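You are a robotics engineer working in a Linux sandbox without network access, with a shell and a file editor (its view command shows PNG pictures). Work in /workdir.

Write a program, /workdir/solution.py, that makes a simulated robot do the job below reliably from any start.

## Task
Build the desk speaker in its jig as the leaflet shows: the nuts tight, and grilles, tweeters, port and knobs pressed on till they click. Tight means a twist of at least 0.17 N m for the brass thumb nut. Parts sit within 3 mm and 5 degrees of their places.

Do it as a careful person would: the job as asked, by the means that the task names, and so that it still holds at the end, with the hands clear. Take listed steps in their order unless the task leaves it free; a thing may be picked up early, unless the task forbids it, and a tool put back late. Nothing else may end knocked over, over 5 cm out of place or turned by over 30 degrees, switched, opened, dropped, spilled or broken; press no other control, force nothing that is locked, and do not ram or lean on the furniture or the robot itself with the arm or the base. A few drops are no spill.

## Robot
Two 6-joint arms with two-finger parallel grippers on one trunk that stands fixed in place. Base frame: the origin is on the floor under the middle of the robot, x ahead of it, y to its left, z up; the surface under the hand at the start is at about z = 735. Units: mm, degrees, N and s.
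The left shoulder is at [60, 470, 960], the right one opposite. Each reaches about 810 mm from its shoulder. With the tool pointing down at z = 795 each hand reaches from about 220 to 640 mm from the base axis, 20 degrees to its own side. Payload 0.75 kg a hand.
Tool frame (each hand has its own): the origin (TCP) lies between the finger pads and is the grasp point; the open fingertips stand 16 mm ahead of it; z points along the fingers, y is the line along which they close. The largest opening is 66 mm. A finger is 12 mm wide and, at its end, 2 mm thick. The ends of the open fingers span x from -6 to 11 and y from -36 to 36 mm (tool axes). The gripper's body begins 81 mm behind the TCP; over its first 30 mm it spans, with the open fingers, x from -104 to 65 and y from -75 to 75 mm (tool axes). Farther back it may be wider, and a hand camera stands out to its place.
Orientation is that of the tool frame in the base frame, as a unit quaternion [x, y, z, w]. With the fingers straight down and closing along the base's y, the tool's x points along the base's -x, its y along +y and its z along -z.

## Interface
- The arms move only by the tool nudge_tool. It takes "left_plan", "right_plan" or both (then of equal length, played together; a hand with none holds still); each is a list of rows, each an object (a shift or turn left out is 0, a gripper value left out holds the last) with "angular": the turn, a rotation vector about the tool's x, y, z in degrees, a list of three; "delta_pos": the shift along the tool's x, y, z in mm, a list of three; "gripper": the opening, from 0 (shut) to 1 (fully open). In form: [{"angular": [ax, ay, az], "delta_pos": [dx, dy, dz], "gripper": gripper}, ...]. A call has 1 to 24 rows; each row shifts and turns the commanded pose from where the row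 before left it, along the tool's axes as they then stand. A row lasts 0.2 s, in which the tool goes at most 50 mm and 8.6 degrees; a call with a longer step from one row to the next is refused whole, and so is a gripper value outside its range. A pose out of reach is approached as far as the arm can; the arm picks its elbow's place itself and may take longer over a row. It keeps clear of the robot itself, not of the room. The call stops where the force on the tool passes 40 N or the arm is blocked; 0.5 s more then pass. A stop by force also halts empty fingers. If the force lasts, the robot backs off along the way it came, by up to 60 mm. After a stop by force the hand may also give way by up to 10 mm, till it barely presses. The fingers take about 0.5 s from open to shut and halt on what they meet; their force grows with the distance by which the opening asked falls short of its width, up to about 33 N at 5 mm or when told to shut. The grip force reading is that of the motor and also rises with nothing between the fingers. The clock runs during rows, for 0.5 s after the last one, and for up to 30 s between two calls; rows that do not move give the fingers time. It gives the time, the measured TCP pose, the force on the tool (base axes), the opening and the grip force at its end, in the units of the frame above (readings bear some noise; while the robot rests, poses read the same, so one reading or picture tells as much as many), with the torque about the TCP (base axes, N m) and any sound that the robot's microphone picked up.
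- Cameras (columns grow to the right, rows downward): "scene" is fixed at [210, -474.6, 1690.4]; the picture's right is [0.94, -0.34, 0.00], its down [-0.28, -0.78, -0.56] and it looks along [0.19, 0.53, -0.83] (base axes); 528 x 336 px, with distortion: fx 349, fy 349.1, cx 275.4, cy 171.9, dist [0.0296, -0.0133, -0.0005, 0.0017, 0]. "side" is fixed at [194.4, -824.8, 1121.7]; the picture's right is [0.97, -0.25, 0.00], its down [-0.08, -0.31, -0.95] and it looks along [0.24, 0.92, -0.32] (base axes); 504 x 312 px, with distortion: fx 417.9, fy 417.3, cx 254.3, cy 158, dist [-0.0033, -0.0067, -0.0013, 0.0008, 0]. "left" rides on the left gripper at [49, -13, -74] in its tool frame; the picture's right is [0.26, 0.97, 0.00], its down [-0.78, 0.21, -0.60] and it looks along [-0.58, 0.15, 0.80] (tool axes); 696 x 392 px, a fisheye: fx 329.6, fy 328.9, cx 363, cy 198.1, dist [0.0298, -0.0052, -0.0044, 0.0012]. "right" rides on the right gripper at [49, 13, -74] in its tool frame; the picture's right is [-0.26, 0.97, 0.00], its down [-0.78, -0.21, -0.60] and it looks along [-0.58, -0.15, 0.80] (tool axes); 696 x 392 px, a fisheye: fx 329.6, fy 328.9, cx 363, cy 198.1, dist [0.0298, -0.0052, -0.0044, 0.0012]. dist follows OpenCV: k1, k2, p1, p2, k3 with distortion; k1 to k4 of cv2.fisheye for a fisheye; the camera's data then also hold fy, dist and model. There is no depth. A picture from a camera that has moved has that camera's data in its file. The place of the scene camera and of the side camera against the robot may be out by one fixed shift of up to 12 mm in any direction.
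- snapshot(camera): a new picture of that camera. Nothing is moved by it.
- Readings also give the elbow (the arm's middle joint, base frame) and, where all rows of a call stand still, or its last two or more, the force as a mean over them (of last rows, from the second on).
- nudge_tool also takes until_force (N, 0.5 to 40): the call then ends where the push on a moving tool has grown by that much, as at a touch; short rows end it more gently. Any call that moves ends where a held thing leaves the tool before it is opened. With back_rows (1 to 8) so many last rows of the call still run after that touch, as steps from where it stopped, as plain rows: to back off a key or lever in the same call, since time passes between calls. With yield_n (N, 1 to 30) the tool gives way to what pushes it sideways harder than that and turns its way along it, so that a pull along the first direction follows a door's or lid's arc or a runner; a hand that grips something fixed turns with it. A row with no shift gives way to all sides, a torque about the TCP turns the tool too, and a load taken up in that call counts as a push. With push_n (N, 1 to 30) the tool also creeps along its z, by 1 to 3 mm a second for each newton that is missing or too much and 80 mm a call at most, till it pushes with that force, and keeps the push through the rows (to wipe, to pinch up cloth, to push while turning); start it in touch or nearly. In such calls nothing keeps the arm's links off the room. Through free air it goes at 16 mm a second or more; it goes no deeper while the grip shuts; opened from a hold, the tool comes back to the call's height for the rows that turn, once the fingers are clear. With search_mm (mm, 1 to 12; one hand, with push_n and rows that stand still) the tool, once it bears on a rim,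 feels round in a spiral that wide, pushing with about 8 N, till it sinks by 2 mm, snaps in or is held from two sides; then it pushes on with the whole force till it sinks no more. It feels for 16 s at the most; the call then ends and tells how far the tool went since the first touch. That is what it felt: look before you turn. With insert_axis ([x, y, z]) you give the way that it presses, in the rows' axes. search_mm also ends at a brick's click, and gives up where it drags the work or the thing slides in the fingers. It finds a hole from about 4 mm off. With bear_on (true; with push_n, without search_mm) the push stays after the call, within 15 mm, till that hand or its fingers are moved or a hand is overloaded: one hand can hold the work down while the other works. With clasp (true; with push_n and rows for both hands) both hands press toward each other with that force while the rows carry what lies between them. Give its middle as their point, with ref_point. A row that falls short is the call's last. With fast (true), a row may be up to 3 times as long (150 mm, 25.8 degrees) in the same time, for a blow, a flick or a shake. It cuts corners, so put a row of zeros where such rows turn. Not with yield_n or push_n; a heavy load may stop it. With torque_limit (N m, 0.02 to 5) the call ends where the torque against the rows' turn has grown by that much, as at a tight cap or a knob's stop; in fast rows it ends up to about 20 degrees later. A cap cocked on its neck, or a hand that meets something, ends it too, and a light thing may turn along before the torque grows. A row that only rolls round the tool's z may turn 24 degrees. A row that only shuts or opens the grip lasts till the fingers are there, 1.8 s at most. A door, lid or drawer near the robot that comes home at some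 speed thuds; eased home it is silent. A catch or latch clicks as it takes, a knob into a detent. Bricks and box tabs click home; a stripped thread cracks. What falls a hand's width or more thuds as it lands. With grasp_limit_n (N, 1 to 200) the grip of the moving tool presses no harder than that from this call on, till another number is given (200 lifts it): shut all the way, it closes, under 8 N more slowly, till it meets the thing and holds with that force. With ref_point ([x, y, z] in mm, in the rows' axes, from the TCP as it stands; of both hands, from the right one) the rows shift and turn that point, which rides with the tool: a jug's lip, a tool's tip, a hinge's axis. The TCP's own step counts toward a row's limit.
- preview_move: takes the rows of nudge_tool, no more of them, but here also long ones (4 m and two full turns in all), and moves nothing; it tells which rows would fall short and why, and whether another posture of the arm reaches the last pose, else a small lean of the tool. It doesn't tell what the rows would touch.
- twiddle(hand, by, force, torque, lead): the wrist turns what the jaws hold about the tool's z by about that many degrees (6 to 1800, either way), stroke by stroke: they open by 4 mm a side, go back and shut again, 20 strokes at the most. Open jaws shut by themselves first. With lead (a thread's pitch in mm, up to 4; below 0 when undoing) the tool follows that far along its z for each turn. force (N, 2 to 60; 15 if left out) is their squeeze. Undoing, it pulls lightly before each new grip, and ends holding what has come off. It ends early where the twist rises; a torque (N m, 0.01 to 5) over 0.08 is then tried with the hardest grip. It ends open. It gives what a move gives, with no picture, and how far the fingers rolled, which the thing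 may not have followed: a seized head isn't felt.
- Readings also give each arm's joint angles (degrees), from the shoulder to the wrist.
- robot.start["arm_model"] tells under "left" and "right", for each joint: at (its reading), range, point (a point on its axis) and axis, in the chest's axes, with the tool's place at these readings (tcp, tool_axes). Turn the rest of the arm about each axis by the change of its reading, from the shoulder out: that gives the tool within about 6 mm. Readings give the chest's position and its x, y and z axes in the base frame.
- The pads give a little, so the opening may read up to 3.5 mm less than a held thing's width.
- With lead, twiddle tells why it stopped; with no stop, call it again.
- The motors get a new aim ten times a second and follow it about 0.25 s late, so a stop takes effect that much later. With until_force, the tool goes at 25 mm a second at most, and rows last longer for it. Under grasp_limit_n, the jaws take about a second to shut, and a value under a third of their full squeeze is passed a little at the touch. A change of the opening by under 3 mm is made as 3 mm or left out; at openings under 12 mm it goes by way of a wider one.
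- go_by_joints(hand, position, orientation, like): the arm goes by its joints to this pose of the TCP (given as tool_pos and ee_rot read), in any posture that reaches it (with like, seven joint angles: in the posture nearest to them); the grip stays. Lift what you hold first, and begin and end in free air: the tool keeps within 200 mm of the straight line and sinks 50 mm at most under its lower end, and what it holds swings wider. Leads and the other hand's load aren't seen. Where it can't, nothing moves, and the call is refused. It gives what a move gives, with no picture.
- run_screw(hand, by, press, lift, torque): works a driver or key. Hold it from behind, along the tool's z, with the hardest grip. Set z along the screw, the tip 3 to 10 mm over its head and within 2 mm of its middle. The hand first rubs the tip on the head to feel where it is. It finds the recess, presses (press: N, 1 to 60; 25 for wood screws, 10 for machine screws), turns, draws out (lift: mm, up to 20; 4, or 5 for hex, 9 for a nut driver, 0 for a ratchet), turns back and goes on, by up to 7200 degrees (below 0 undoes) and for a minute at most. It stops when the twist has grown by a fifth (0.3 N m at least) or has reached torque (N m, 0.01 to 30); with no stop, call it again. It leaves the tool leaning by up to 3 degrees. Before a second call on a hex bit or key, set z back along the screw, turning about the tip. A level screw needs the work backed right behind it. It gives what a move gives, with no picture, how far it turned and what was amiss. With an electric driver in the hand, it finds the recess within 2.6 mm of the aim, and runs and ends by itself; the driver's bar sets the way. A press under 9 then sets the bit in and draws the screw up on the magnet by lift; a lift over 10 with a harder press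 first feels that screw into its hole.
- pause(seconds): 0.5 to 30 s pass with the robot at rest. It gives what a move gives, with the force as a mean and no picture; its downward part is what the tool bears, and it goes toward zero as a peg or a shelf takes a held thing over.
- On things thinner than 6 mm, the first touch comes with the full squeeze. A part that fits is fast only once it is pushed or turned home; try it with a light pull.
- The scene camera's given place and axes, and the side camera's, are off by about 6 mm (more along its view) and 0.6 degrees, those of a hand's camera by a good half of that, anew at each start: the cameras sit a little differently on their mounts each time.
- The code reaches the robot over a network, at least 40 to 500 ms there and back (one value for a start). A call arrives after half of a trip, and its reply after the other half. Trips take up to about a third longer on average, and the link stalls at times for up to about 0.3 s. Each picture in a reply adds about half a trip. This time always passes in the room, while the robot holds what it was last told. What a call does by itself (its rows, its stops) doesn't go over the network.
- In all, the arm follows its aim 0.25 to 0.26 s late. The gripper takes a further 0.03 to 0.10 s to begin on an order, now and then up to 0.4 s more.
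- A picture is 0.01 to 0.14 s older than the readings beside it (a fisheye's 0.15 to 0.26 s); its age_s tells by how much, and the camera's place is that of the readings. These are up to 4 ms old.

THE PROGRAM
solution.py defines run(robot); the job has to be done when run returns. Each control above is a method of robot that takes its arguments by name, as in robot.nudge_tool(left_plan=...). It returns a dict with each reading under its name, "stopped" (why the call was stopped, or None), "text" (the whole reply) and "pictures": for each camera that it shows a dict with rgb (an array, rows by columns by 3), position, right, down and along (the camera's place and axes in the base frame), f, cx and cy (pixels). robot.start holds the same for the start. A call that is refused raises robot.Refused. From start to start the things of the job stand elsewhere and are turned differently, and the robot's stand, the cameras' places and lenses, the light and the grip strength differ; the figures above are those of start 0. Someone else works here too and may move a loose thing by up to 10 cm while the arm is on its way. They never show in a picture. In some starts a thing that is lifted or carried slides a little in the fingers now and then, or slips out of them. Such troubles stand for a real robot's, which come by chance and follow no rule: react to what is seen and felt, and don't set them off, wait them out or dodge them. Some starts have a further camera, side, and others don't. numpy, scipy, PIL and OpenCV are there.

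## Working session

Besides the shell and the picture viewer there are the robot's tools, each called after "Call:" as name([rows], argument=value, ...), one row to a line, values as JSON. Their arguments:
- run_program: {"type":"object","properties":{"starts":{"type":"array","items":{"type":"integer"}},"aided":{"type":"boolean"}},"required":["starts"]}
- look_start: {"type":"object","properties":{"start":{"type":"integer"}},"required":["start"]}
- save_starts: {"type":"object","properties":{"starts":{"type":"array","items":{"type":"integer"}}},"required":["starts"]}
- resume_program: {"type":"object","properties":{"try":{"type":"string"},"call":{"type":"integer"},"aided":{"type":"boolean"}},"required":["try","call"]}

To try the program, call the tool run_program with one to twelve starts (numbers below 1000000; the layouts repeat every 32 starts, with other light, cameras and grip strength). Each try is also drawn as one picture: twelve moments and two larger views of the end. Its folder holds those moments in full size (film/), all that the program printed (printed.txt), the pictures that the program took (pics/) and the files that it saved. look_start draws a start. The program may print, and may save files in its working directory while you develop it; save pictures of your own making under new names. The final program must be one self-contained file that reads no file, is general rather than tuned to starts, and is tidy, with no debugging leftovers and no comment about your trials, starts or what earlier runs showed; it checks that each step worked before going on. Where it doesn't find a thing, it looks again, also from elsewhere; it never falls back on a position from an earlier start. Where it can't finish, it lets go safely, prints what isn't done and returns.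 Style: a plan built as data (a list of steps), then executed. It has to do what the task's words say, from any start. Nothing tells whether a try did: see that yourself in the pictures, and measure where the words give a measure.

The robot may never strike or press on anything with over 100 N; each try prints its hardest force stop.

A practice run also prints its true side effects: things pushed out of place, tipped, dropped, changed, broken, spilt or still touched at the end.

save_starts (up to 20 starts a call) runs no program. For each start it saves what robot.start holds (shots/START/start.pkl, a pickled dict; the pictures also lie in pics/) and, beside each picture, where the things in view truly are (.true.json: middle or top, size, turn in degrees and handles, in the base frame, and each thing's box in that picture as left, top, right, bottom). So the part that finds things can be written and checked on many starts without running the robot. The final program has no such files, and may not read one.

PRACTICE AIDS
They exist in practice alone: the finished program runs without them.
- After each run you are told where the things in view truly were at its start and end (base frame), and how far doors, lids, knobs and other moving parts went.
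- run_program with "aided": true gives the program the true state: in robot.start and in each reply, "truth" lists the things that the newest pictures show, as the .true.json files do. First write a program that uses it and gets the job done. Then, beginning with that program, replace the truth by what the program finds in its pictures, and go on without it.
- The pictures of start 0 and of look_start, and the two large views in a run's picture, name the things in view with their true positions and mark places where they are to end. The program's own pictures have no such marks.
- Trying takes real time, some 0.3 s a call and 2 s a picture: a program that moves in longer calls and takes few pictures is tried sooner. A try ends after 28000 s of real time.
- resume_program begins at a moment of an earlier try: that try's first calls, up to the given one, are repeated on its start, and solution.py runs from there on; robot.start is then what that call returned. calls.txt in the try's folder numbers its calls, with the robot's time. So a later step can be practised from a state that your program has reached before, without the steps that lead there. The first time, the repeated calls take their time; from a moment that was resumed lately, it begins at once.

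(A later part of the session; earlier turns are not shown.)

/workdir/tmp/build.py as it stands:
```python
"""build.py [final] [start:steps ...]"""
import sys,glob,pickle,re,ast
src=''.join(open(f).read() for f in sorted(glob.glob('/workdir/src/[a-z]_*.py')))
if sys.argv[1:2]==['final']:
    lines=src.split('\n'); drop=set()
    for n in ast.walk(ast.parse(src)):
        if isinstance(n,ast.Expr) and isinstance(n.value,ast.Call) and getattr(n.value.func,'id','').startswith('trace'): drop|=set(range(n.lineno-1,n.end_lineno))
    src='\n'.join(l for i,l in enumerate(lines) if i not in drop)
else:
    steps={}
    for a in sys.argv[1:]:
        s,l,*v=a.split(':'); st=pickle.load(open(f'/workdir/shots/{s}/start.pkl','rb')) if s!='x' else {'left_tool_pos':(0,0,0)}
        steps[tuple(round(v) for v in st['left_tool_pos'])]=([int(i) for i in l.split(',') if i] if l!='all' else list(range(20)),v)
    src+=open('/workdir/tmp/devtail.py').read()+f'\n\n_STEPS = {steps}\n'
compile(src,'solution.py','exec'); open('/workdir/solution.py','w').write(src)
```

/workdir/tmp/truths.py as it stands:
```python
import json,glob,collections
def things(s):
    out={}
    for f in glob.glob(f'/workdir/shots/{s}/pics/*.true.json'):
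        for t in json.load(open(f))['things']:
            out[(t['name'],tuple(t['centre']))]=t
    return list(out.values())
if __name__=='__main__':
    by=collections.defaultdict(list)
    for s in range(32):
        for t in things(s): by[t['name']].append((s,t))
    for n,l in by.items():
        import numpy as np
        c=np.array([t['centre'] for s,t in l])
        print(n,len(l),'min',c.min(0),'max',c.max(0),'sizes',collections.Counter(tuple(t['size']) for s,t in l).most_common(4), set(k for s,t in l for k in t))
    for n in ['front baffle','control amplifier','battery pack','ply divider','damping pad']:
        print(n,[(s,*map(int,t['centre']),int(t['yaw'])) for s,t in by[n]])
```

```bash
cd /workdir/tmp; python build.py; (timeout 500 python mock.py 6 0,1,2,3,4,5,6 > o1.txt 2>&1 & timeout 500 python mock.py 11 6,7,11,13,15,16,18 > o2.txt 2>&1; wait); tail -n 8 o1.txt o2.txt | cut -c1-220; cat mock.py | head -80
```

```text
==> o1.txt <==
robot 545 s, real 211 s, 315 calls
battery [-21.25   6.11   0.7 ] -0.1 0.0
amplifier [31.16 -0.55  8.8 ] -0.0 0.0
divider [ -4.34 -45.54   8.8 ] -0.1 0.0
pad [ 0.35 83.56  8.8 ] 0.2 0.0
divider [-4.15 39.18  8.8 ] 0.0 0.0
pad [  1.18 -83.52   8.8 ] -180.0 0.0
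baffle [ 0.62  0.85 69.7 ] 0.0 0.0

==> o2.txt <==
robot 626 s, real 204 s, 372 calls
baffle [ 0.19 -0.47 69.7 ] 0.1 0.0
driver [-17.49  77.23  57.7 ] 9.1 0.0
nut [-48.53 117.28  78.7 ] 10.6 0.0
grille [-17.31  77.28  78.7 ] -130.9 0.0
tweeter [38.5  77.24 68.2 ] 120.0 0.0
port [-25.35   0.24  43.3 ] -44.8 0.0
knob [39.54 15.38 79.7 ] 45.1 0.0
import sys,os,pickle,numpy as np
os.makedirs('/tmp/mock',exist_ok=True); os.chdir('/tmp/mock'); sys.path.insert(0,'/workdir/tmp')
exec(open('/workdir/solution.py').read())
from truths import things
KINDS={'control amplifier':(AMPLIFIER,90),'battery pack':(BATTERY,90),'ply divider':(DIVIDER,0),'damping pad':(PAD,90),'front baffle':(BAFFLE,90),'brass thumb nut':(NUT,0),'full range driver':(DRIVER,0),'driver grille':(GRILLE,0),'small tweeter':(TWEETER,0)}
def layout(s):
    W=[[KINDS[t['name']][0],upright(*t['centre'][:2],t['foot_top_z'][0],t['yaw']+KINDS[t['name']][1])] for t in things(s)]
    B=[T for k,T in W if k is BAFFLE][0]; C=upright(B[0,3]+70,B[1,3]-328,CABINET_FOOT); rng=np.random.default_rng(s)
    for k,n in ((NUT,4),(DRIVER,2),(GRILLE,2),(TWEETER,2),(PORT,1),(KNOB,2)):
        while sum(w[0] is k for w in W)<n:
            T=upright(*(C[:2,3]+rng.uniform((-190,-480),(130,-190))),TABLE)
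            if all(distance(T,U)>k.radius+j.radius+15 for j,U in W): W.append([k,T])
    return W,C
class Mock:
    class Refused(Exception): pass
    def __init__(s,n):
        s.start=st=pickle.load(open(f'/workdir/shots/{n}/start.pkl','rb')); s.W,s.C=layout(n); s.t=0; s.held={}
        rd=lambda h:pose(st[h+'_tool_pos'],Rotation.from_quat(st[h+'_ee_rot']).as_matrix())
        s.cmd={h:rd(h) for h in SIDES}; s.q={h:joints_of(h,rd(h)) for h in SIDES}; s.w=dict.fromkeys(SIDES,66.)
        s.given={h:inv(rd(h))@picture_pose(st['pictures'][h]) for h in SIDES}; s.mount={h:find_mount([st['pictures'][h]],s.given[h]) for h in SIDES}
        s.err={h:np.random.default_rng(n+len(h)).normal(0,1,6)*[1,.4,.6,2,1.5,2] for h in SIDES}; s.rack=[T for k,T in s.W if k is DIVIDER]; s.rack=s.rack[0]*.5+s.rack[1]*.5
    def true(s,h): return chain(h,s.q[h]+s.err[h])[2]
    def step(s,h):
        c=joints_of(h,s.cmd[h]); old=s.q[h].copy()
        if h in s.held: k=s.held[h][0][0]; c=c-lead_for(h,s.q[h],k.weight*UP,apply(s.held[h][1],k.middle))
        a,b=(c-joint_lag(h,s.q[h],k*np.ones(6)*1.1) for k in (1,-1)); s.q[h]=np.clip(s.q[h],a,b)
        if h in s.held:
            k=s.held[h][0][0]; U=inv(s.C)@s.true(h)@s.held[h][1]; U0=inv(s.C)@chain(h,old+s.err[h])[2]@s.held[h][1]
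            if abs(U[0,3])<70 and abs(U[1,3])<140:
                low={NUT:FACE+7,GRILLE:FACE+1,PORT:FACE-33,TWEETER:FACE-8,KNOB:FACE+3}.get(k,-99)
                if U[2,3]<low and U[2,3]<U0[2,3]: s.q[h]=old; s.snap|=np.random.rand()<.05
                if k is NUT and U[2,3]>FACE+9 and U[2,3]>U0[2,3] and s.t-s.__dict__.get("fast_t",-99)<6: s.q[h]=old
        if stretch(h,s.cmd[h])>604.5 or abs(c[5])>175 or c[4]<17 or abs(c[3])>140: trace('MOCK reach',stretch(h,s.cmd[h]),c)
        if h in s.held: w,G=s.held[h]; w[1]=s.true(h)@G
    def tq(s): return float(np.random.choice([0.02,0.02,0.02,0.1,0.3]))
    def reply(s,text=''):
        s.t+=.7; r=dict(stopped=None,text=text,time=s.t)
        for h in SIDES:
            T=chain(h,s.q[h])[2]; r.update({h+'_tool_pos':T[:3,3].round(1),h+'_ee_rot':Rotation.from_matrix(T[:3,:3]).as_quat().round(3),h+'_width':s.w[h],h+'_force':[0,0,0],h+'_torque':[0,0,s.tq()],h+'_grip_force':0,h+'_joint angles':np.insert(s.q[h]*JOINT_SIGNS[h],2,0).round(1)})
        return r
    def grip(s,h,g):
        if h in s.held and g>s.w[h]:
            w=s.held.pop(h)[0]; U=inv(s.C)@w[1]; w[1]=upright(*w[1][:2,3],w[0].foot,yaw_of(w[1]))
            for st in PLAN:
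                if st.kind is w[0] and distance(st.seat,U)<6: w[1][2,3]=CABINET_FOOT+st.seat[2,3]
        if g==0 and h not in s.held:
            tip=apply(s.true(h),TIP); d,w,gr=min(((np.linalg.norm(apply(w[1],gr.point)-tip),w,gr) for w in s.W for gr in w[0].grips),key=lambda a:a[0])
            if d<8: s.held[h]=w,inv(s.true(h))@w[1]; s.w[h]=gr.width-1
        if h not in s.held: s.w[h]=g
    def nudge_tool(s,**kw):
        s.snap=False
        if kw.get('fast'): s.fast_t=s.t
        for h in SIDES:
            rows=kw.get(h+'_plan',[]); assert len(rows)<=24
            for r in rows:
                d,a=r.get('delta_pos',[0,0,0]),r.get('angular',[0,0,0]); k=3 if kw.get('fast') else 1; assert np.linalg.norm(d)<=50*k and np.linalg.norm(a)<=8.6*k
                s.cmd[h]=s.cmd[h]@pose(d,rot(a)); s.step(h); s.t+=.2
                if 'gripper' in r: s.grip(h,66*r['gripper'])
        s.snap|=any(apply(s.true(h),TIP)[2]<CABINET_FOOT+FACE-8 and h not in s.held and abs(s.true(h)[1,3]-s.C[1,3])<140 and abs(s.true(h)[0,3]-s.C[0,3])<80 for h in SIDES)
        return s.reply('snap' if s.snap else '')
    def go_by_joints(s,hand,position,orientation,like): s.cmd[hand]=pose(position,Rotation.from_quat(orientation).as_matrix()); s.step(hand); return s.reply()
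    def pause(s,seconds): return s.reply()
    def twiddle(s,hand,**k): s.held.pop(hand,0); s.w[hand]=33; return s.reply('twist')
    def snapshot(s,camera):
        h=camera; p=dict(s.start['pictures'][h]); T=chain(h,s.q[h])[2]@s.given[h]; p.update(position=T[:3,3],right=T[:3,0],down=T[:3,1],along=T[:3,2])
        v=View(p,s.true(h)@s.mount[h]); px=np.dstack(np.meshgrid(np.arange(696.),np.arange(392.))).reshape(-1,2)
        col=cast_scene([(CABINET.shape,s.C),(RACK,s.rack)]+[(k.shape,U) for k,U in s.W],v.eye,v.rays(px))[1].reshape(392,696,3)
        for c in finger_pieces(s.w[h]): v.hide(apply(s.true(h),c),1)
        p['rgb']=(col*np.where(v.free,1,.1)[...,None]).astype(np.uint8); return dict(stopped=None,text='',pictures={h:p})
if __name__=='__main__':
    m=Mock(int(sys.argv[1]))
    if sys.argv[2:]: PLAN=[PLAN[int(i)] for i in sys.argv[2].split(',')]
    MOST_TRIES=4; run(m)
    for k,T in m.W:
        U=inv(m.C)@T
        if abs(U[0,3])<70 and abs(U[1,3])<140: print(k.name,U[:3,3],'%.1f %.1f'%(yaw_of(U),tilt_of(U)))
```

```bash
cd /workdir/tmp; python build.py x:all; rm -rf /workdir/src_016; cp -r /workdir/src /workdir/src_016
```

```text
(no output)
```

Call:
run_program(starts=[6,8,11,13,14,15,20,22,28,29,30,31], aided=true)

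```text
start 6: the program ran to its end; ended at 2191 s after 1105 calls; force stops 0; side effects: none; picture: runs/016_start6/film.png
truly, at the start (base frame, mm): battery pack middle [336.0, 148.0, 744.0], turned 89.0 degrees; control amplifier middle [394.0, 58.0, 775.0], turned 143.0 degrees; ply divider middle [598.0, 285.0, 770.0], turned -90.0 degrees; damping pad middle [590.0, 486.0, 749.0], turned -34.0 degrees; ply divider middle [642.0, 285.0, 770.0], turned -90.0 degrees; damping pad middle [631.0, 392.0, 749.0], turned -87.0 degrees; front baffle middle [460.0, 358.0, 759.0], turned -90.0 degrees; full range driver middle [324.0, -67.0, 751.0], turned 68.0 degrees; full range driver middle [406.0, -430.0, 751.0], turned 124.0 degrees; brass thumb nut middle [401.0, -250.0, 741.0], turned -57.0 degrees; brass thumb nut middle [397.0, 170.0, 741.0], turned -166.0 degrees; brass thumb nut middle [354.0, -287.0, 741.0], turned -81.0 degrees; brass thumb nut middle [587.0, -218.0, 741.0], turned 28.0 degrees; driver grille middle [509.0, -177.0, 742.0], turned 114.0 degrees; driver grille middle [608.0, -472.0, 742.0], turned -117.0 degrees; small tweeter middle [643.0, -65.0, 747.0], turned 64.0 degrees
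truly, at the end (base frame, mm): battery pack middle [502.0, 30.0, 753.0], turned -90.0 degrees; control amplifier middle [560.0, 30.0, 784.0], turned -89.0 degrees; ply divider middle [529.0, 72.0, 774.0], turned 0.0 degrees; damping pad middle [530.0, 115.0, 758.0], turned -91.0 degrees; ply divider middle [529.0, -13.0, 774.0], turned 0.0 degrees; damping pad middle [528.0, -56.0, 758.0], turned 89.0 degrees; front baffle middle [529.0, 29.0, 809.0], turned -90.0 degrees; full range driver middle [512.0, 107.0, 807.0], turned 85.0 degrees; full range driver middle [512.0, -49.0, 807.0], turned 64.0 degrees; brass thumb nut middle [479.0, -90.0, 820.0], turned 40.0 degrees; brass thumb nut middle [479.0, 150.0, 820.0], turned -127.0 degrees; brass thumb nut middle [579.0, -90.0, 820.0], turned 138.0 degrees; brass thumb nut middle [579.0, 150.0, 820.0], turned 134.0 degrees; driver grille middle [511.0, 107.0, 822.0], turned 118.0 degrees; driver grille middle [512.0, -49.0, 822.0], turned -117.0 degrees; small tweeter middle [643.0, -65.0, 747.0], turned 64.0 degrees
the tweeter is out of reach
the knob is out of reach
robot 2191 s, real 4771 s, 1105 calls

start 8: the program ran to its end; ended at 2243 s after 1115 calls; force stops 1, the hardest at 45 N; side effects: none; picture: runs/016_start8/film.png
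truly, at the start (base frame, mm): battery pack middle [294.0, 311.0, 744.0], turned -69.0 degrees; control amplifier middle [299.0, 56.0, 775.0], turned -80.0 degrees; ply divider middle [548.0, 285.0, 770.0], turned -90.0 degrees; damping pad middle [580.0, 479.0, 749.0], turned -86.0 degrees; ply divider middle [592.0, 285.0, 770.0], turned -90.0 degrees; damping pad middle [588.0, 402.0, 749.0], turned -89.0 degrees; front baffle middle [410.0, 358.0, 759.0], turned -90.0 degrees; full range driver middle [376.0, -166.0, 751.0], turned -18.0 degrees; full range driver middle [456.0, -466.0, 751.0], turned 104.0 degrees; brass thumb nut middle [296.0, 198.0, 741.0], turned 104.0 degrees; brass thumb nut middle [361.0, 91.0, 741.0], turned -112.0 degrees; brass thumb nut middle [437.0, -371.0, 741.0], turned 17.0 degrees; brass thumb nut middle [602.0, -79.0, 741.0], turned -61.0 degrees; driver grille middle [462.0, -266.0, 742.0], turned 90.0 degrees; driver grille middle [596.0, -348.0, 742.0], turned -151.0 degrees; small tweeter middle [328.0, -447.0, 747.0], turned -134.0 degrees
truly, at the end (base frame, mm): battery pack middle [453.0, 28.0, 753.0], turned 90.0 degrees; control amplifier middle [510.0, 29.0, 784.0], turned -89.0 degrees; ply divider middle [479.0, -13.0, 774.0], turned 0.0 degrees; damping pad middle [481.0, -57.0, 758.0], turned 90.0 degrees; ply divider middle [479.0, 71.0, 774.0], turned 0.0 degrees; damping pad middle [480.0, 114.0, 758.0], turned -89.0 degrees; front baffle middle [479.0, 29.0, 809.0], turned -90.0 degrees; full range driver middle [462.0, 107.0, 807.0], turned 12.0 degrees; full range driver middle [461.0, -48.0, 807.0], turned 145.0 degrees; brass thumb nut middle [529.0, 149.0, 820.0], turned -157.0 degrees; brass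 thumb nut middle [429.0, 149.0, 820.0], turned -73.0 degrees; brass thumb nut middle [429.0, -91.0, 820.0], turned 163.0 degrees; brass thumb nut middle [602.0, -79.0, 741.0], turned -61.0 degrees; driver grille middle [461.0, 107.0, 822.0], turned 135.0 degrees; driver grille middle [461.0, -49.0, 822.0], turned -150.0 degrees; small tweeter middle [517.0, -50.0, 822.0], turned -60.0 degrees
the nut could not be fitted
no tweeter is to be seen
robot 2242 s, real 5057 s, 1115 calls

start 11: the program ran to its end; ended at 1725 s after 895 calls; force stops 0; side effects: none; picture: runs/016_start11/film.png
truly, at the start (base frame, mm): battery pack middle [318.0, 103.0, 744.0], turned 1.0 degrees; control amplifier middle [289.0, 13.0, 775.0], turned -175.0 degrees; ply divider middle [548.0, 335.0, 770.0], turned -90.0 degrees; damping pad middle [549.0, 531.0, 749.0], turned -177.0 degrees; ply divider middle [592.0, 335.0, 770.0], turned -90.0 degrees; damping pad middle [567.0, 441.0, 749.0], turned -96.0 degrees; front baffle middle [410.0, 408.0, 759.0], turned -90.0 degrees; full range driver middle [362.0, -205.0, 751.0], turned -64.0 degrees; full range driver middle [316.0, -114.0, 751.0], turned 24.0 degrees; brass thumb nut middle [352.0, -280.0, 741.0], turned -119.0 degrees; brass thumb nut middle [362.0, -47.0, 741.0], turned -139.0 degrees; brass thumb nut middle [391.0, -118.0, 741.0], turned -77.0 degrees; brass thumb nut middle [463.0, -308.0, 741.0], turned -135.0 degrees; driver grille middle [596.0, -365.0, 742.0], turned 27.0 degrees; driver grille middle [535.0, -265.0, 742.0], turned -176.0 degrees; small tweeter middle [595.0, 23.0, 747.0], turned 1.0 degrees
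truly, at the end (base frame, mm): battery pack middle [453.0, 79.0, 753.0], turned -90.0 degrees; control amplifier middle [511.0, 79.0, 784.0], turned -91.0 degrees; ply divider middle [479.0, 37.0, 774.0], turned 0.0 degrees; damping pad middle [472.0, -6.0, 758.0], turned 90.0 degrees; ply divider middle [479.0, 121.0, 774.0], turned 0.0 degrees; damping pad middle [478.0, 164.0, 758.0], turned -89.0 degrees; front baffle middle [479.0, 80.0, 809.0], turned -90.0 degrees; full range driver middle [461.0, 2.0, 807.0], turned 31.0 degrees; full range driver middle [462.0, 157.0, 807.0], turned 10.0 degrees; brass thumb nut middle [529.0, -41.0, 820.0], turned 161.0 degrees; brass thumb nut middle [430.0, 199.0, 820.0], turned -101.0 degrees; brass thumb nut middle [530.0, 199.0, 820.0], turned 43.0 degrees; brass thumb nut middle [429.0, -41.0, 820.0], turned -20.0 degrees; driver grille middle [462.0, 2.0, 822.0], turned 12.0 degrees; driver grille middle [461.0, 158.0, 822.0], turned -127.0 degrees; small tweeter middle [595.0, 23.0, 747.0], turned 1.0 degrees
the tweeter could not be fitted
robot 1725 s, real 4028 s, 895 calls

start 13: the program ran to its end; ended at 2203 s after 1153 calls; force stops 0; side effects: none; picture: runs/016_start13/film.png
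truly, at the start (base frame, mm): battery pack middle [333.0, 344.0, 744.0], turned -6.0 degrees; control amplifier middle [388.0, 198.0, 775.0], turned 22.0 degrees; ply divider middle [598.0, 385.0, 770.0], turned -90.0 degrees; damping pad middle [622.0, 605.0, 749.0], turned 67.0 degrees; ply divider middle [642.0, 385.0, 770.0], turned -90.0 degrees; damping pad middle [631.0, 503.0, 749.0], turned -173.0 degrees; front baffle middle [460.0, 458.0, 759.0], turned -90.0 degrees; full range driver middle [491.0, -62.0, 751.0], turned 150.0 degrees; full range driver middle [515.0, -279.0, 751.0], turned -73.0 degrees; brass thumb nut middle [372.0, 28.0, 741.0], turned 82.0 degrees; brass thumb nut middle [322.0, 12.0, 741.0], turned 96.0 degrees; brass thumb nut middle [368.0, -183.0, 741.0], turned -76.0 degrees; brass thumb nut middle [567.0, -398.0, 741.0], turned -87.0 degrees; driver grille middle [590.0, -93.0, 742.0], turned -60.0 degrees; driver grille middle [593.0, -186.0, 742.0], turned -87.0 degrees; small tweeter middle [621.0, -330.0, 747.0], turned -176.0 degrees
truly, at the end (base frame, mm): battery pack middle [503.0, 129.0, 753.0], turned 90.0 degrees; control amplifier middle [561.0, 129.0, 784.0], turned -91.0 degrees; ply divider middle [529.0, 87.0, 774.0], turned 0.0 degrees; damping pad middle [523.0, 216.0, 758.0], turned 92.0 degrees; ply divider middle [529.0, 172.0, 774.0], turned 0.0 degrees; front baffle middle [530.0, 130.0, 809.0], turned -90.0 degrees; full range driver middle [512.0, 52.0, 807.0], turned 104.0 degrees; full range driver middle [511.0, 207.0, 807.0], turned -12.0 degrees; brass thumb nut middle [479.0, 249.0, 820.0], turned -150.0 degrees; brass thumb nut middle [579.0, 249.0, 820.0], turned -139.0 degrees;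 brass thumb nut middle [480.0, 9.0, 820.0], turned 33.0 degrees; brass thumb nut middle [580.0, 9.0, 820.0], turned -116.0 degrees; driver grille middle [512.0, 52.0, 822.0], turned -75.0 degrees; driver grille middle [511.0, 208.0, 822.0], turned -55.0 degrees; small tweeter middle [568.0, 52.0, 814.0], turned -146.0 degrees; small tweeter middle [567.0, 208.0, 814.0], turned 5.0 degrees
the pad could not be fitted
the knob is out of reach
robot 2203 s, real 5187 s, 1153 calls

start 14: the program ran to its end; ended at 4001 s after 2168 calls; force stops 2, the hardest at 41 N; side effects: none; picture: runs/016_start14/film.png
truly, at the start (base frame, mm): battery pack middle [404.0, 293.0, 744.0], turned 171.0 degrees; control amplifier middle [360.0, 140.0, 775.0], turned 30.0 degrees; ply divider middle [548.0, 335.0, 770.0], turned -90.0 degrees; damping pad middle [573.0, 561.0, 749.0], turned 109.0 degrees; ply divider middle [592.0, 335.0, 770.0], turned -90.0 degrees; damping pad middle [547.0, 474.0, 749.0], turned -89.0 degrees; front baffle middle [410.0, 408.0, 759.0], turned -90.0 degrees; full range driver middle [380.0, -107.0, 751.0], turned 165.0 degrees; full range driver middle [298.0, -335.0, 751.0], turned -66.0 degrees; brass thumb nut middle [296.0, -85.0, 741.0], turned 126.0 degrees; brass thumb nut middle [363.0, -314.0, 741.0], turned 6.0 degrees; brass thumb nut middle [262.0, -146.0, 741.0], turned 64.0 degrees; brass thumb nut middle [296.0, 78.0, 741.0], turned -88.0 degrees; driver grille middle [529.0, -131.0, 742.0], turned -114.0 degrees; driver grille middle [562.0, -288.0, 742.0], turned -58.0 degrees; small tweeter middle [339.0, -260.0, 747.0], turned 162.0 degrees
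truly, at the end (base frame, mm): battery pack middle [404.0, 293.0, 744.0], turned 171.0 degrees; control amplifier middle [518.0, 116.0, 790.0], turned -86.0 degrees; ply divider middle [490.0, 72.0, 778.0], turned 5.0 degrees; damping pad middle [472.0, 196.0, 767.0], turned 98.0 degrees; ply divider middle [483.0, 156.0, 781.0], turned 5.0 degrees; damping pad middle [494.0, 29.0, 760.0], turned 97.0 degrees; front baffle middle [487.0, 113.0, 815.0], turned -85.0 degrees; full range driver middle [329.0, -16.0, 751.0], turned 180.0 degrees; full range driver middle [298.0, -335.0, 751.0], turned -66.0 degrees; brass thumb nut middle [526.0, 237.0, 830.0], turned -128.0 degrees; brass thumb nut middle [363.0, -314.0, 741.0], turned 6.0 degrees; brass thumb nut middle [247.0, -121.0, 741.0], turned 82.0 degrees; brass thumb nut middle [426.0, 228.0, 831.0], turned 28.0 degrees; driver grille middle [464.0, 159.0, 829.0], turned 6.0 degrees; driver grille middle [558.0, -278.0, 742.0], turned -57.0 degrees; small tweeter middle [339.0, -260.0, 747.0], turned 162.0 degrees
no battery is to be seen
no nut is to be seen
the nut could not be fitted
the nut could not be fitted
the driver could not be fitted
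the driver could not be fitted
no grille is to be seen
the grille could not be fitted
, line 1087, in follow
    if not self.play(motion if opening is None else motion.grip(opening, wait=False)):
           ~~~~~~~~~^^^^^^^^^^^^^^^^^^^^^^^^^^^^^^^^^^^^^^^^^^^^^^^^^^^^^^^^^^^^^^^^^
  File "solution.py", line 1063, in play
    self.call("nudge_tool", **options, **{
    ~~~~~~~~~^^^^^^^^^^^^^^^^^^^^^^^^^^^^^
        motion.side + "_plan": motion.rows[first:first + MOST_ROWS] for motion in motions})
        ^^^^^^^^^^^^^^^^^^^^^^^^^^^^^^^^^^^^^^^^^^^^^^^^^^^^^^^^^^^^^^^^^^^^^^^^^^^^^^^^^^^
  File "solution.py", line 1038, in call
    self.reply = getattr(self.robot, control)(**arguments)
                 ~~~~~~~~~~~~~~~~~~~~~~~~~~~~^^^^^^^^^^^^^
  File "solution.py", line 2319, in call
    if _STATE["time"] > _STATE.get("limit", 4000): raise RuntimeError("time limit")
                                                   ^^^^^^^^^^^^^^^^^^^^^^^^^^^^^^^^
RuntimeError: time limit

robot 4001 s, real 6720 s, 2169 calls

start 15: the program ran to its end; ended at 4001 s after 2059 calls; force stops 12, the hardest at 50 N; side effects: ds cabinet was pushed out of place; ds grille0 is still touched; picture: runs/016_start15/film.png
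truly, at the start (base frame, mm): battery pack middle [591.0, 143.0, 744.0], turned 95.0 degrees; control amplifier middle [359.0, 175.0, 775.0], turned -23.0 degrees; ply divider middle [548.0, 335.0, 770.0], turned -90.0 degrees; damping pad middle [578.0, 543.0, 749.0], turned -92.0 degrees; ply divider middle [592.0, 335.0, 770.0], turned -90.0 degrees; damping pad middle [565.0, 438.0, 749.0], turned -88.0 degrees; front baffle middle [410.0, 408.0, 759.0], turned -90.0 degrees; full range driver middle [299.0, -199.0, 751.0], turned 114.0 degrees; full range driver middle [461.0, -228.0, 751.0], turned -55.0 degrees; brass thumb nut middle [323.0, 28.0, 741.0], turned -56.0 degrees; brass thumb nut middle [285.0, 97.0, 741.0], turned 37.0 degrees; brass thumb nut middle [373.0, -24.0, 741.0], turned 136.0 degrees; brass thumb nut middle [311.0, -391.0, 741.0], turned -127.0 degrees; driver grille middle [561.0, -255.0, 742.0], turned 1.0 degrees; driver grille middle [509.0, -380.0, 742.0], turned -158.0 degrees; small tweeter middle [290.0, -335.0, 747.0], turned 29.0 degrees
truly, at the end (base frame, mm): battery pack middle [688.0, 133.0, 747.0], turned 73.0 degrees; control amplifier middle [625.0, 95.0, 794.0], turned -107.0 degrees; ply divider middle [569.0, 46.0, 793.0], turned -8.0 degrees; damping pad middle [613.0, 188.0, 765.0], turned -108.0 degrees; ply divider middle [600.0, 146.0, 781.0], turned -17.0 degrees; damping pad middle [542.0, 28.0, 768.0], turned 66.0 degrees; front baffle middle [578.0, 151.0, 821.0], turned -106.0 degrees; full range driver middle [299.0, -199.0, 751.0], turned 114.0 degrees; full range driver middle [312.0, -38.0, 751.0], turned -27.0 degrees; brass thumb nut middle [322.0, 31.0, 741.0], turned -53.0 degrees;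 brass thumb nut middle [289.0, 123.0, 741.0], turned 52.0 degrees; brass thumb nut middle [373.0, -24.0, 741.0], turned 136.0 degrees; brass thumb nut middle [311.0, -391.0, 741.0], turned -127.0 degrees; driver grille middle [353.0, 81.0, 743.0], turned -12.0 degrees; driver grille middle [509.0, -380.0, 742.0], turned -158.0 degrees; small tweeter middle [290.0, -335.0, 747.0], turned 29.0 degrees
the battery could not be fitted
the pad could not be fitted
no baffle is to be seen
the nut could not be fitted
the nut could not be fitted
the nut could not be fitted
the nut could not be fitted
the driver could not be fitted
the driver could not be fitted
the grille could not be fitted
  arms.play(motion.through(sum(paced(arms.path(side, here, lifted(here, height)), GENTLE), [])))
    ~~~~~~~~~^^^^^^^^^^^^^^^^^^^^^^^^^^^^^^^^^^^^^^^^^^^^^^^^^^^^^^^^^^^^^^^^^^^^^^^^^^^^^^^^^^^^^
  File "solution.py", line 1063, in play
    self.call("nudge_tool", **options, **{
    ~~~~~~~~~^^^^^^^^^^^^^^^^^^^^^^^^^^^^^
        motion.side + "_plan": motion.rows[first:first + MOST_ROWS] for motion in motions})
        ^^^^^^^^^^^^^^^^^^^^^^^^^^^^^^^^^^^^^^^^^^^^^^^^^^^^^^^^^^^^^^^^^^^^^^^^^^^^^^^^^^^
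  File "solution.py", line 1038, in call
    self.reply = getattr(self.robot, control)(**arguments)
                 ~~~~~~~~~~~~~~~~~~~~~~~~~~~~^^^^^^^^^^^^^
  File "solution.py", line 2319, in call
    if _STATE["time"] > _STATE.get("limit", 4000): raise RuntimeError("time limit")
                                                   ^^^^^^^^^^^^^^^^^^^^^^^^^^^^^^^^
RuntimeError: time limit

robot 4001 s, real 6429 s, 2060 calls

start 20: the program ran to its end; ended at 2050 s after 936 calls; force stops 0; side effects: none; picture: runs/016_start20/film.png
truly, at the start (base frame, mm): battery pack middle [307.0, 322.0, 744.0], turned -19.0 degrees; control amplifier middle [334.0, 128.0, 775.0], turned -162.0 degrees; ply divider middle [548.0, 335.0, 770.0], turned -90.0 degrees; damping pad middle [570.0, 533.0, 749.0], turned -168.0 degrees; ply divider middle [592.0, 335.0, 770.0], turned -90.0 degrees; damping pad middle [568.0, 438.0, 749.0], turned -92.0 degrees; front baffle middle [410.0, 408.0, 759.0], turned -90.0 degrees; full range driver middle [512.0, -107.0, 751.0], turned 10.0 degrees; full range driver middle [431.0, -285.0, 751.0], turned -31.0 degrees; brass thumb nut middle [608.0, -153.0, 741.0], turned -76.0 degrees; brass thumb nut middle [378.0, 15.0, 741.0], turned 90.0 degrees; brass thumb nut middle [591.0, 2.0, 741.0], turned -164.0 degrees; brass thumb nut middle [344.0, -165.0, 741.0], turned 23.0 degrees; driver grille middle [339.0, -49.0, 742.0], turned 87.0 degrees; driver grille middle [551.0, -279.0, 742.0], turned -136.0 degrees; small tweeter middle [276.0, 26.0, 747.0], turned 79.0 degrees
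truly, at the end (base frame, mm): battery pack middle [454.0, 78.0, 753.0], turned 90.0 degrees; control amplifier middle [510.0, 79.0, 784.0], turned -90.0 degrees; ply divider middle [479.0, 37.0, 774.0], turned 0.0 degrees; damping pad middle [480.0, 163.0, 758.0], turned -90.0 degrees; ply divider middle [479.0, 121.0, 774.0], turned 0.0 degrees; damping pad middle [483.0, -6.0, 758.0], turned 91.0 degrees; front baffle middle [480.0, 79.0, 809.0], turned -90.0 degrees; full range driver middle [462.0, 0.0, 807.0], turned -11.0 degrees; full range driver middle [462.0, 157.0, 807.0], turned 13.0 degrees; brass thumb nut middle [429.0, -41.0, 820.0], turned -112.0 degrees; brass thumb nut middle [429.0, 199.0, 820.0], turned 160.0 degrees; brass thumb nut middle [591.0, 2.0, 741.0], turned -164.0 degrees; brass thumb nut middle [529.0, 199.0, 820.0], turned 144.0 degrees; driver grille middle [462.0, 157.0, 822.0], turned 71.0 degrees; driver grille middle [462.0, 1.0, 822.0], turned -176.0 degrees; small tweeter middle [518.0, 157.0, 814.0], turned 168.0 degrees
the nut is out of reach
robot 2050 s, real 4645 s, 936 calls

start 22: the program ran to its end; ended at 4001 s after 2049 calls; force stops 4, the hardest at 53 N; side effects: ds tweeter0 is still touched; picture: runs/016_start22/film.png
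truly, at the start (base frame, mm): battery pack middle [336.0, 215.0, 744.0], turned -120.0 degrees; control amplifier middle [343.0, 59.0, 775.0], turned 154.0 degrees; ply divider middle [548.0, 335.0, 770.0], turned -90.0 degrees; damping pad middle [567.0, 546.0, 749.0], turned -131.0 degrees; ply divider middle [592.0, 335.0, 770.0], turned -90.0 degrees; damping pad middle [566.0, 458.0, 749.0], turned -89.0 degrees; front baffle middle [410.0, 408.0, 759.0], turned -90.0 degrees; full range driver middle [492.0, -116.0, 751.0], turned 101.0 degrees; full range driver middle [324.0, -383.0, 751.0], turned 81.0 degrees; brass thumb nut middle [591.0, 5.0, 741.0], turned 19.0 degrees; brass thumb nut middle [368.0, -94.0, 741.0], turned -172.0 degrees; brass thumb nut middle [268.0, 14.0, 741.0], turned -116.0 degrees; brass thumb nut middle [313.0, -125.0, 741.0], turned -102.0 degrees; driver grille middle [366.0, -211.0, 742.0], turned 77.0 degrees; driver grille middle [433.0, -303.0, 742.0], turned -144.0 degrees; small tweeter middle [582.0, -272.0, 747.0], turned -163.0 degrees
truly, at the end (base frame, mm): battery pack middle [457.0, 62.0, 759.0], turned -100.0 degrees; control amplifier middle [515.0, 53.0, 790.0], turned -100.0 degrees; ply divider middle [477.0, 17.0, 781.0], turned -10.0 degrees; damping pad middle [500.0, 144.0, 760.0], turned -103.0 degrees; ply divider middle [491.0, 99.0, 778.0], turned -10.0 degrees; damping pad middle [472.0, -23.0, 766.0], turned 81.0 degrees; front baffle middle [484.0, 58.0, 815.0], turned -100.0 degrees; full range driver middle [369.0, 19.0, 755.0], turned -104.0 degrees; full range driver middle [324.0, -383.0, 751.0], turned 81.0 degrees; brass thumb nut middle [591.0, 5.0, 741.0], turned 19.0 degrees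; brass thumb nut middle [312.0, 17.0, 747.0], turned -8.0 degrees; brass thumb nut middle [455.0, 186.0, 821.0], turned -29.0 degrees; brass thumb nut middle [553.0, 169.0, 821.0], turned 1.0 degrees; driver grille middle [477.0, 152.0, 823.0], turned 139.0 degrees; driver grille middle [423.0, -293.0, 742.0], turned -138.0 degrees; small tweeter middle [331.0, 44.0, 763.0], turned -147.0 degrees
no nut is to be seen
the nut is out of reach
the driver could not be fitted
no driver is to be seen
the grille could not be fitted
the grille could not be fitted
the port could not be fitted
the tweeter could not be fitted
, line 1087, in follow
    if not self.play(motion if opening is None else motion.grip(opening, wait=False)):
           ~~~~~~~~~^^^^^^^^^^^^^^^^^^^^^^^^^^^^^^^^^^^^^^^^^^^^^^^^^^^^^^^^^^^^^^^^^
  File "solution.py", line 1063, in play
    self.call("nudge_tool", **options, **{
    ~~~~~~~~~^^^^^^^^^^^^^^^^^^^^^^^^^^^^^
        motion.side + "_plan": motion.rows[first:first + MOST_ROWS] for motion in motions})
        ^^^^^^^^^^^^^^^^^^^^^^^^^^^^^^^^^^^^^^^^^^^^^^^^^^^^^^^^^^^^^^^^^^^^^^^^^^^^^^^^^^^
  File "solution.py", line 1038, in call
    self.reply = getattr(self.robot, control)(**arguments)
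                 ~~~~~~~~~~~~~~~~~~~~~~~~~~~~^^^^^^^^^^^^^
  File "solution.py", line 2319, in call
    if _STATE["time"] > _STATE.get("limit", 4000): raise RuntimeError("time limit")
                                                   ^^^^^^^^^^^^^^^^^^^^^^^^^^^^^^^^
RuntimeError: time limit

robot 4001 s, real 7296 s, 2050 calls

start 28: the program ran to its end; ended at 4002 s after 2156 calls; force stops 0; side effects: ds driver0 on the floor; picture: runs/016_start28/film.png
truly, at the start (base frame, mm): battery pack middle [352.0, 359.0, 744.0], turned -80.0 degrees; control amplifier middle [402.0, 59.0, 775.0], turned -119.0 degrees; ply divider middle [598.0, 285.0, 770.0], turned -90.0 degrees; damping pad middle [592.0, 503.0, 749.0], turned -97.0 degrees; ply divider middle [642.0, 285.0, 770.0], turned -90.0 degrees; damping pad middle [611.0, 420.0, 749.0], turned 109.0 degrees; front baffle middle [460.0, 358.0, 759.0], turned -90.0 degrees; full range driver middle [590.0, -195.0, 751.0], turned 31.0 degrees; full range driver middle [323.0, -255.0, 751.0], turned 9.0 degrees; brass thumb nut middle [324.0, 192.0, 741.0], turned 92.0 degrees; brass thumb nut middle [494.0, -270.0, 741.0], turned -161.0 degrees; brass thumb nut middle [338.0, 19.0, 741.0], turned -65.0 degrees; brass thumb nut middle [656.0, -120.0, 741.0], turned 51.0 degrees; driver grille middle [534.0, -335.0, 742.0], turned -178.0 degrees; driver grille middle [529.0, -421.0, 742.0], turned 11.0 degrees; small tweeter middle [408.0, -105.0, 747.0], turned -162.0 degrees
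truly, at the end (base frame, mm): battery pack middle [526.0, 15.0, 759.0], turned 76.0 degrees; control amplifier middle [582.0, 3.0, 790.0], turned -103.0 degrees; ply divider middle [562.0, 51.0, 778.0], turned -14.0 degrees; damping pad middle [573.0, 95.0, 760.0], turned -108.0 degrees; ply divider middle [542.0, -30.0, 781.0], turned -14.0 degrees; damping pad middle [511.0, -64.0, 766.0], turned -105.0 degrees; front baffle middle [552.0, 12.0, 815.0], turned -104.0 degrees; full range driver middle [102.0, -382.0, 20.0], turned -75.0 degrees; full range driver middle [323.0, -255.0, 751.0], turned 9.0 degrees; brass thumb nut middle [630.0, 116.0, 821.0], turned 2.0 degrees; brass thumb nut middle [474.0, -92.0, 830.0], turned -139.0 degrees; brass thumb nut middle [533.0, 140.0, 821.0], turned 30.0 degrees; brass thumb nut middle [418.0, 29.0, 741.0], turned -10.0 degrees; driver grille middle [329.0, -23.0, 742.0], turned -132.0 degrees; driver grille middle [529.0, -421.0, 742.0], turned 11.0 degrees; small tweeter middle [389.0, -80.0, 750.0], turned 167.0 degrees
the nut could not be fitted
the driver could not be fitted
no driver is to be seen
the grille could not be fitted
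the grille could not be fitted
the port could not be fitted
no tweeter is to be seen
ine 2219, in fit
    parts = [self.recover(part)]
             ~~~~~~~~~~~~^^^^^^
  File "solution.py", line 2204, in recover
    return self.look_for(part.kind, near)
           ~~~~~~~~~~~~~^^^^^^^^^^^^^^^^^
  File "solution.py", line 1646, in look_for
    view = self.arms.look(side)
  File "solution.py", line 1130, in look
    return HandView(self.calibration, side, picture or self.snapshot(side), self.given[side], self.width(side))
                                                       ~~~~~~~~~~~~~^^^^^^
  File "solution.py", line 1125, in snapshot
    return self.robot.snapshot(camera=side)["pictures"][side]
           ~~~~~~~~~~~~~~~~~~~^^^^^^^^^^^^^
  File "solution.py", line 2319, in call
    if _STATE["time"] > _STATE.get("limit", 4000): raise RuntimeError("time limit")
                                                   ^^^^^^^^^^^^^^^^^^^^^^^^^^^^^^^^
RuntimeError: time limit

robot 4002 s, real 6992 s, 2157 calls

start 29: the program ran to its end; ended at 1846 s after 888 calls; force stops 0; side effects: none; picture: runs/016_start29/film.png
truly, at the start (base frame, mm): battery pack middle [290.0, 346.0, 744.0], turned -104.0 degrees; control amplifier middle [294.0, 210.0, 775.0], turned 178.0 degrees; ply divider middle [548.0, 285.0, 770.0], turned -90.0 degrees; damping pad middle [562.0, 479.0, 749.0], turned 79.0 degrees; ply divider middle [592.0, 285.0, 770.0], turned -90.0 degrees; damping pad middle [544.0, 399.0, 749.0], turned -106.0 degrees; front baffle middle [410.0, 358.0, 759.0], turned -90.0 degrees; full range driver middle [344.0, 128.0, 751.0], turned 178.0 degrees; full range driver middle [471.0, -324.0, 751.0], turned 108.0 degrees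; brass thumb nut middle [329.0, -200.0, 741.0], turned 75.0 degrees; brass thumb nut middle [382.0, -345.0, 741.0], turned -139.0 degrees; brass thumb nut middle [400.0, -151.0, 741.0], turned -164.0 degrees; brass thumb nut middle [417.0, -197.0, 741.0], turned -12.0 degrees; driver grille middle [556.0, -186.0, 742.0], turned 109.0 degrees; driver grille middle [580.0, -305.0, 742.0], turned -91.0 degrees; small tweeter middle [302.0, 48.0, 747.0], turned 171.0 degrees
truly, at the end (base frame, mm): battery pack middle [453.0, 30.0, 753.0], turned 90.0 degrees; control amplifier middle [511.0, 30.0, 784.0], turned -90.0 degrees; ply divider middle [479.0, -12.0, 774.0], turned 0.0 degrees; damping pad middle [480.0, 114.0, 758.0], turned 90.0 degrees; ply divider middle [480.0, 72.0, 774.0], turned 0.0 degrees; damping pad middle [478.0, -55.0, 758.0], turned 89.0 degrees; front baffle middle [480.0, 29.0, 809.0], turned -90.0 degrees; full range driver middle [463.0, 107.0, 807.0], turned 168.0 degrees; full range driver middle [462.0, -48.0, 807.0], turned -162.0 degrees; brass thumb nut middle [531.0, 149.0, 820.0], turned -170.0 degrees; brass thumb nut middle [529.0, -91.0, 820.0], turned 115.0 degrees; brass thumb nut middle [429.0, -90.0, 820.0], turned -110.0 degrees; brass thumb nut middle [431.0, 150.0, 820.0], turned 111.0 degrees; driver grille middle [462.0, 107.0, 822.0], turned 124.0 degrees; driver grille middle [462.0, -49.0, 822.0], turned -62.0 degrees; small tweeter middle [518.0, 107.0, 814.0], turned -99.0 degrees
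robot 1846 s, real 4163 s, 888 calls

start 30: the program ran to its end; ended at 1993 s after 965 calls; force stops 1, the hardest at 47 N; side effects: none; picture: runs/016_start30/film.png
truly, at the start (base frame, mm): battery pack middle [388.0, 4.0, 744.0], turned 147.0 degrees; control amplifier middle [349.0, -157.0, 775.0], turned 62.0 degrees; ply divider middle [598.0, 285.0, 770.0], turned -90.0 degrees; damping pad middle [631.0, 481.0, 749.0], turned -78.0 degrees; ply divider middle [642.0, 285.0, 770.0], turned -90.0 degrees; damping pad middle [632.0, 405.0, 749.0], turned -79.0 degrees; front baffle middle [460.0, 358.0, 759.0], turned -90.0 degrees; full range driver middle [519.0, -453.0, 751.0], turned -115.0 degrees; full range driver middle [518.0, -240.0, 751.0], turned 38.0 degrees; brass thumb nut middle [423.0, -85.0, 741.0], turned 101.0 degrees; brass thumb nut middle [481.0, -147.0, 741.0], turned 117.0 degrees; brass thumb nut middle [404.0, -410.0, 741.0], turned 109.0 degrees; brass thumb nut middle [357.0, -234.0, 741.0], turned 0.0 degrees; driver grille middle [637.0, -193.0, 742.0], turned -3.0 degrees; driver grille middle [619.0, -323.0, 742.0], turned 109.0 degrees; small tweeter middle [416.0, -262.0, 747.0], turned -10.0 degrees
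truly, at the end (base frame, mm): battery pack middle [503.0, 29.0, 753.0], turned 90.0 degrees; control amplifier middle [560.0, 29.0, 784.0], turned -90.0 degrees; ply divider middle [529.0, -13.0, 774.0], turned 0.0 degrees; damping pad middle [531.0, 112.0, 758.0], turned -91.0 degrees; ply divider middle [529.0, 72.0, 774.0], turned 0.0 degrees; damping pad middle [528.0, -56.0, 758.0], turned 88.0 degrees; front baffle middle [530.0, 29.0, 809.0], turned -90.0 degrees; full range driver middle [512.0, -48.0, 807.0], turned -146.0 degrees; full range driver middle [512.0, 107.0, 807.0], turned 26.0 degrees; brass thumb nut middle [480.0, 150.0, 820.0], turned 167.0 degrees; brass thumb nut middle [579.0, -90.0, 820.0], turned 84.0 degrees; brass thumb nut middle [479.0, -90.0, 820.0], turned 177.0 degrees; brass thumb nut middle [580.0, 150.0, 820.0], turned 50.0 degrees; driver grille middle [512.0, -49.0, 822.0], turned 12.0 degrees; driver grille middle [512.0, 107.0, 822.0], turned 109.0 degrees; small tweeter middle [568.0, -49.0, 814.0], turned -101.0 degrees
robot 1993 s, real 4616 s, 965 calls

start 31: the program ran to its end; ended at 2327 s after 1053 calls; force stops 0; side effects: none; picture: runs/016_start31/film.png
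truly, at the start (base frame, mm): battery pack middle [311.0, 261.0, 744.0], turned 136.0 degrees; control amplifier middle [350.0, 152.0, 775.0], turned -173.0 degrees; ply divider middle [548.0, 385.0, 770.0], turned -90.0 degrees; damping pad middle [569.0, 586.0, 749.0], turned -132.0 degrees; ply divider middle [592.0, 385.0, 770.0], turned -90.0 degrees; damping pad middle [546.0, 487.0, 749.0], turned -85.0 degrees; front baffle middle [410.0, 458.0, 759.0], turned -90.0 degrees; full range driver middle [488.0, -100.0, 751.0], turned -111.0 degrees; full range driver middle [354.0, -11.0, 751.0], turned -77.0 degrees; brass thumb nut middle [403.0, -78.0, 741.0], turned -153.0 degrees; brass thumb nut middle [313.0, 53.0, 741.0], turned 139.0 degrees; brass thumb nut middle [261.0, 27.0, 741.0], turned -149.0 degrees; brass thumb nut middle [476.0, -324.0, 741.0], turned -95.0 degrees; driver grille middle [577.0, -82.0, 742.0], turned -79.0 degrees; driver grille middle [589.0, -180.0, 742.0], turned 174.0 degrees; small tweeter middle [319.0, -342.0, 747.0], turned -63.0 degrees
truly, at the end (base frame, mm): battery pack middle [453.0, 130.0, 753.0], turned 90.0 degrees; control amplifier middle [510.0, 130.0, 784.0], turned -90.0 degrees; ply divider middle [479.0, 87.0, 774.0], turned 0.0 degrees; damping pad middle [479.0, 214.0, 758.0], turned -90.0 degrees; ply divider middle [479.0, 171.0, 774.0], turned 0.0 degrees; damping pad middle [476.0, 44.0, 758.0], turned -90.0 degrees; front baffle middle [480.0, 129.0, 809.0], turned -90.0 degrees; full range driver middle [462.0, 51.0, 807.0], turned -146.0 degrees; full range driver middle [462.0, 206.0, 807.0], turned -92.0 degrees; brass thumb nut middle [429.0, 9.0, 820.0], turned -126.0 degrees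; brass thumb nut middle [429.0, 249.0, 820.0], turned -95.0 degrees; brass thumb nut middle [529.0, 249.0, 820.0], turned -70.0 degrees; brass thumb nut middle [529.0, 9.0, 820.0], turned -157.0 degrees; driver grille middle [461.0, 51.0, 822.0], turned -93.0 degrees; driver grille middle [462.0, 207.0, 822.0], turned -141.0 degrees; small tweeter middle [517.0, 50.0, 814.0], turned -152.0 degrees
robot 2327 s, real 5080 s, 1053 calls
```

```bash
cd /workdir/runs; for s in 6 8 11 13 20 29 30 31; do echo "== $s"; grep -E "TROUBLE|LOST|FAILED|lacking|unsnapped|catches" 016_start$s/trace.txt | cut -c1-110 | awk '{k=$3" "$4" "$5" "$6" "$7; if(k==p){n++}else{if(n)print "   (+"n")"; print; n=0}; p=k} END{if(n)print "   (+"n")"}'; done
```

```text
== 6
18 31s lacking []
98 222s catches [0, 1]
121 264s catches [0, 2]
144 302s catches [1, 2]
167 343s catches [1, 3]
190 380s catches [2, 3]
210 418s catches [2, 4]
230 456s catches [2, 5]
249 488s catches [3, 5]
273 532s catches [3, 6]
296 575s TROUBLE divider it does not go in
317 614s catches [0, 1]
339 655s catches [0, 2]
490 936s LOST baffle it slipped out of the fingers
522 995s LOST nut it is not where it was
715 1426s TROUBLE nut its thread does not catch
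1030 2057s unsnapped True ([1.00 -0.01 -0.00 496.3 0.01 1.00 -0.00 32.6 0.00 0.00 1.00 778.3 0.00 0.00 0.00 1.
   (+1)
1069 2123s FAILED tweeter the tweeter is out of reach
1080 2144s LOST knob it slipped out of the fingers
1084 2150s FAILED knob the knob is out of reach
== 8
18 33s lacking []
84 198s catches [0, 1]
107 242s catches [0, 2]
128 283s catches [0, 3]
501 1082s LOST nut it is not where it was
   (+1)
517 1109s LOST nut the fingers did not get hold of it
523 1120s LOST nut it is not where it was
533 1138s LOST nut the fingers did not get hold of it
541 1152s LOST nut it is not where it was
   (+1)
557 1181s LOST nut the fingers did not get hold of it
563 1192s LOST nut it is not where it was
566 1197s FAILED nut the nut could not be fitted
570 1205s LOST driver it is not where it was
580 1224s LOST driver it slipped out of the fingers
605 1270s LOST driver it is not where it was
   (+1)
740 1525s TROUBLE driver it does not go in
745 1532s LOST driver it is not where it was
950 1924s unsnapped True ([1.00 0.01 -0.00 515.1 -0.01 1.00 -0.00 105.9 0.00 0.00 1.00 804.0 0.00 0.00 0.00 1.
967 1960s LOST tweeter it slipped out of the fingers
973 1969s LOST tweeter it is not where it was
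   (+2)
1009 2042s unsnapped True ([1.00 0.01 0.00 514.6 -0.01 1.00 0.00 -51.6 -0.00 -0.00 1.00 803.2 0.00 0.00 0.00 1
1025 2070s TROUBLE tweeter it does not click
1029 2079s LOST tweeter it is not where it was
1072 2159s FAILED tweeter no tweeter is to be seen
== 11
18 30s lacking []
79 180s catches [0, 1]
468 947s LOST nut it slipped out of the fingers
474 960s LOST nut it is not where it was
728 1442s unsnapped True ([1.00 -0.01 -0.00 445.3 0.01 1.00 -0.00 83.1 0.00 0.00 1.00 779.3 0.00 0.00 0.00 1.0
775 1523s unsnapped True ([1.00 -0.01 0.01 513.1 0.01 1.00 -0.00 160.7 -0.01 0.00 1.00 803.8 0.00 0.00 0.00 1.
784 1537s LOST tweeter it is not where it was
   (+8)
835 1618s FAILED tweeter the tweeter could not be fitted
== 13
18 32s lacking []
204 411s TROUBLE pad it sits askew
212 425s LOST pad the fingers did not get hold of it
   (+7)
285 585s FAILED pad the pad could not be fitted
919 1796s LOST grille it is not where it was
944 1835s unsnapped True ([1.00 0.00 -0.00 510.3 -0.00 1.00 -0.00 204.0 0.00 0.00 1.00 814.8 0.00 0.00 0.00 1.
974 1884s unsnapped True ([1.00 0.01 0.01 507.5 -0.01 1.00 0.01 45.7 -0.01 -0.01 1.00 814.7 0.00 0.00 0.00 1.0
1027 1973s unsnapped True ([1.00 -0.00 -0.00 501.9 0.00 1.00 -0.01 125.8 0.00 0.01 1.00 779.0 0.00 0.00 0.00 1
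1064 2041s unsnapped True ([1.00 -0.00 0.00 565.5 0.00 1.00 -0.00 204.0 -0.00 0.00 1.00 804.3 0.00 0.00 0.00 1
1110 2122s unsnapped True ([1.00 -0.00 -0.01 566.9 0.00 1.00 -0.01 47.7 0.01 0.01 1.00 803.8 0.00 0.00 0.00 1.
1150 2197s FAILED knob the knob is out of reach
== 20
18 35s lacking []
519 1199s FAILED nut the nut is out of reach
619 1394s unsnapped True ([1.00 -0.01 0.00 462.3 0.01 1.00 -0.01 162.0 -0.00 0.01 1.00 814.2 0.00 0.00 0.00 1.
650 1454s unsnapped True ([1.00 -0.01 0.01 463.9 0.01 1.00 0.00 3.05 -0.01 -0.00 1.00 813.8 0.00 0.00 0.00 1.0
684 1518s unsnapped True ([1.00 -0.01 -0.00 455.8 0.01 1.00 0.00 80.2 0.00 -0.00 1.00 776.9 0.00 0.00 0.00 1.0
   (+1)
800 1759s TROUBLE tweeter it does not go in
803 1769s LOST tweeter it is not where it was
   (+1)
842 1850s unsnapped True ([1.00 -0.01 -0.01 518.2 0.01 1.00 -0.00 3.12 0.01 0.00 1.00 802.7 0.00 0.00 0.00 1.0
== 29
18 34s lacking []
779 1634s unsnapped True ([1.00 -0.01 -0.00 457.0 0.01 1.00 0.01 32.0 0.00 -0.01 1.00 779.0 0.00 0.00 0.00 1.0
838 1750s unsnapped True ([1.00 0.00 0.01 524.3 -0.00 1.00 0.01 -46.6 -0.01 -0.01 1.00 801.9 0.00 0.00 0.00 1.
== 30
18 32s lacking []
470 1006s TROUBLE nut its thread does not catch
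499 1060s LOST nut it slipped out of the fingers
814 1712s unsnapped True ([1.00 -0.00 -0.00 498.2 0.00 1.00 -0.00 28.2 0.00 0.00 1.00 779.4 0.00 0.00 0.00 1.0
913 1899s unsnapped True ([1.00 0.01 0.00 564.2 -0.01 1.00 0.00 -50.5 -0.00 -0.00 1.00 802.6 0.00 0.00 0.00 1.
== 31
18 36s lacking []
110 263s catches [0, 1]
210 464s LOST baffle it slipped out of the fingers
876 1976s TROUBLE port it does not go in
962 2147s unsnapped True ([1.00 -0.01 -0.00 510.5 0.01 1.00 0.00 53.4 0.00 -0.00 1.00 803.2 0.00 0.00 0.00 1.0
1008 2236s unsnapped True ([1.00 0.00 -0.00 512.8 -0.00 1.00 0.00 148.7 0.00 -0.00 1.00 815.1 0.00 0.00 0.00 1
```

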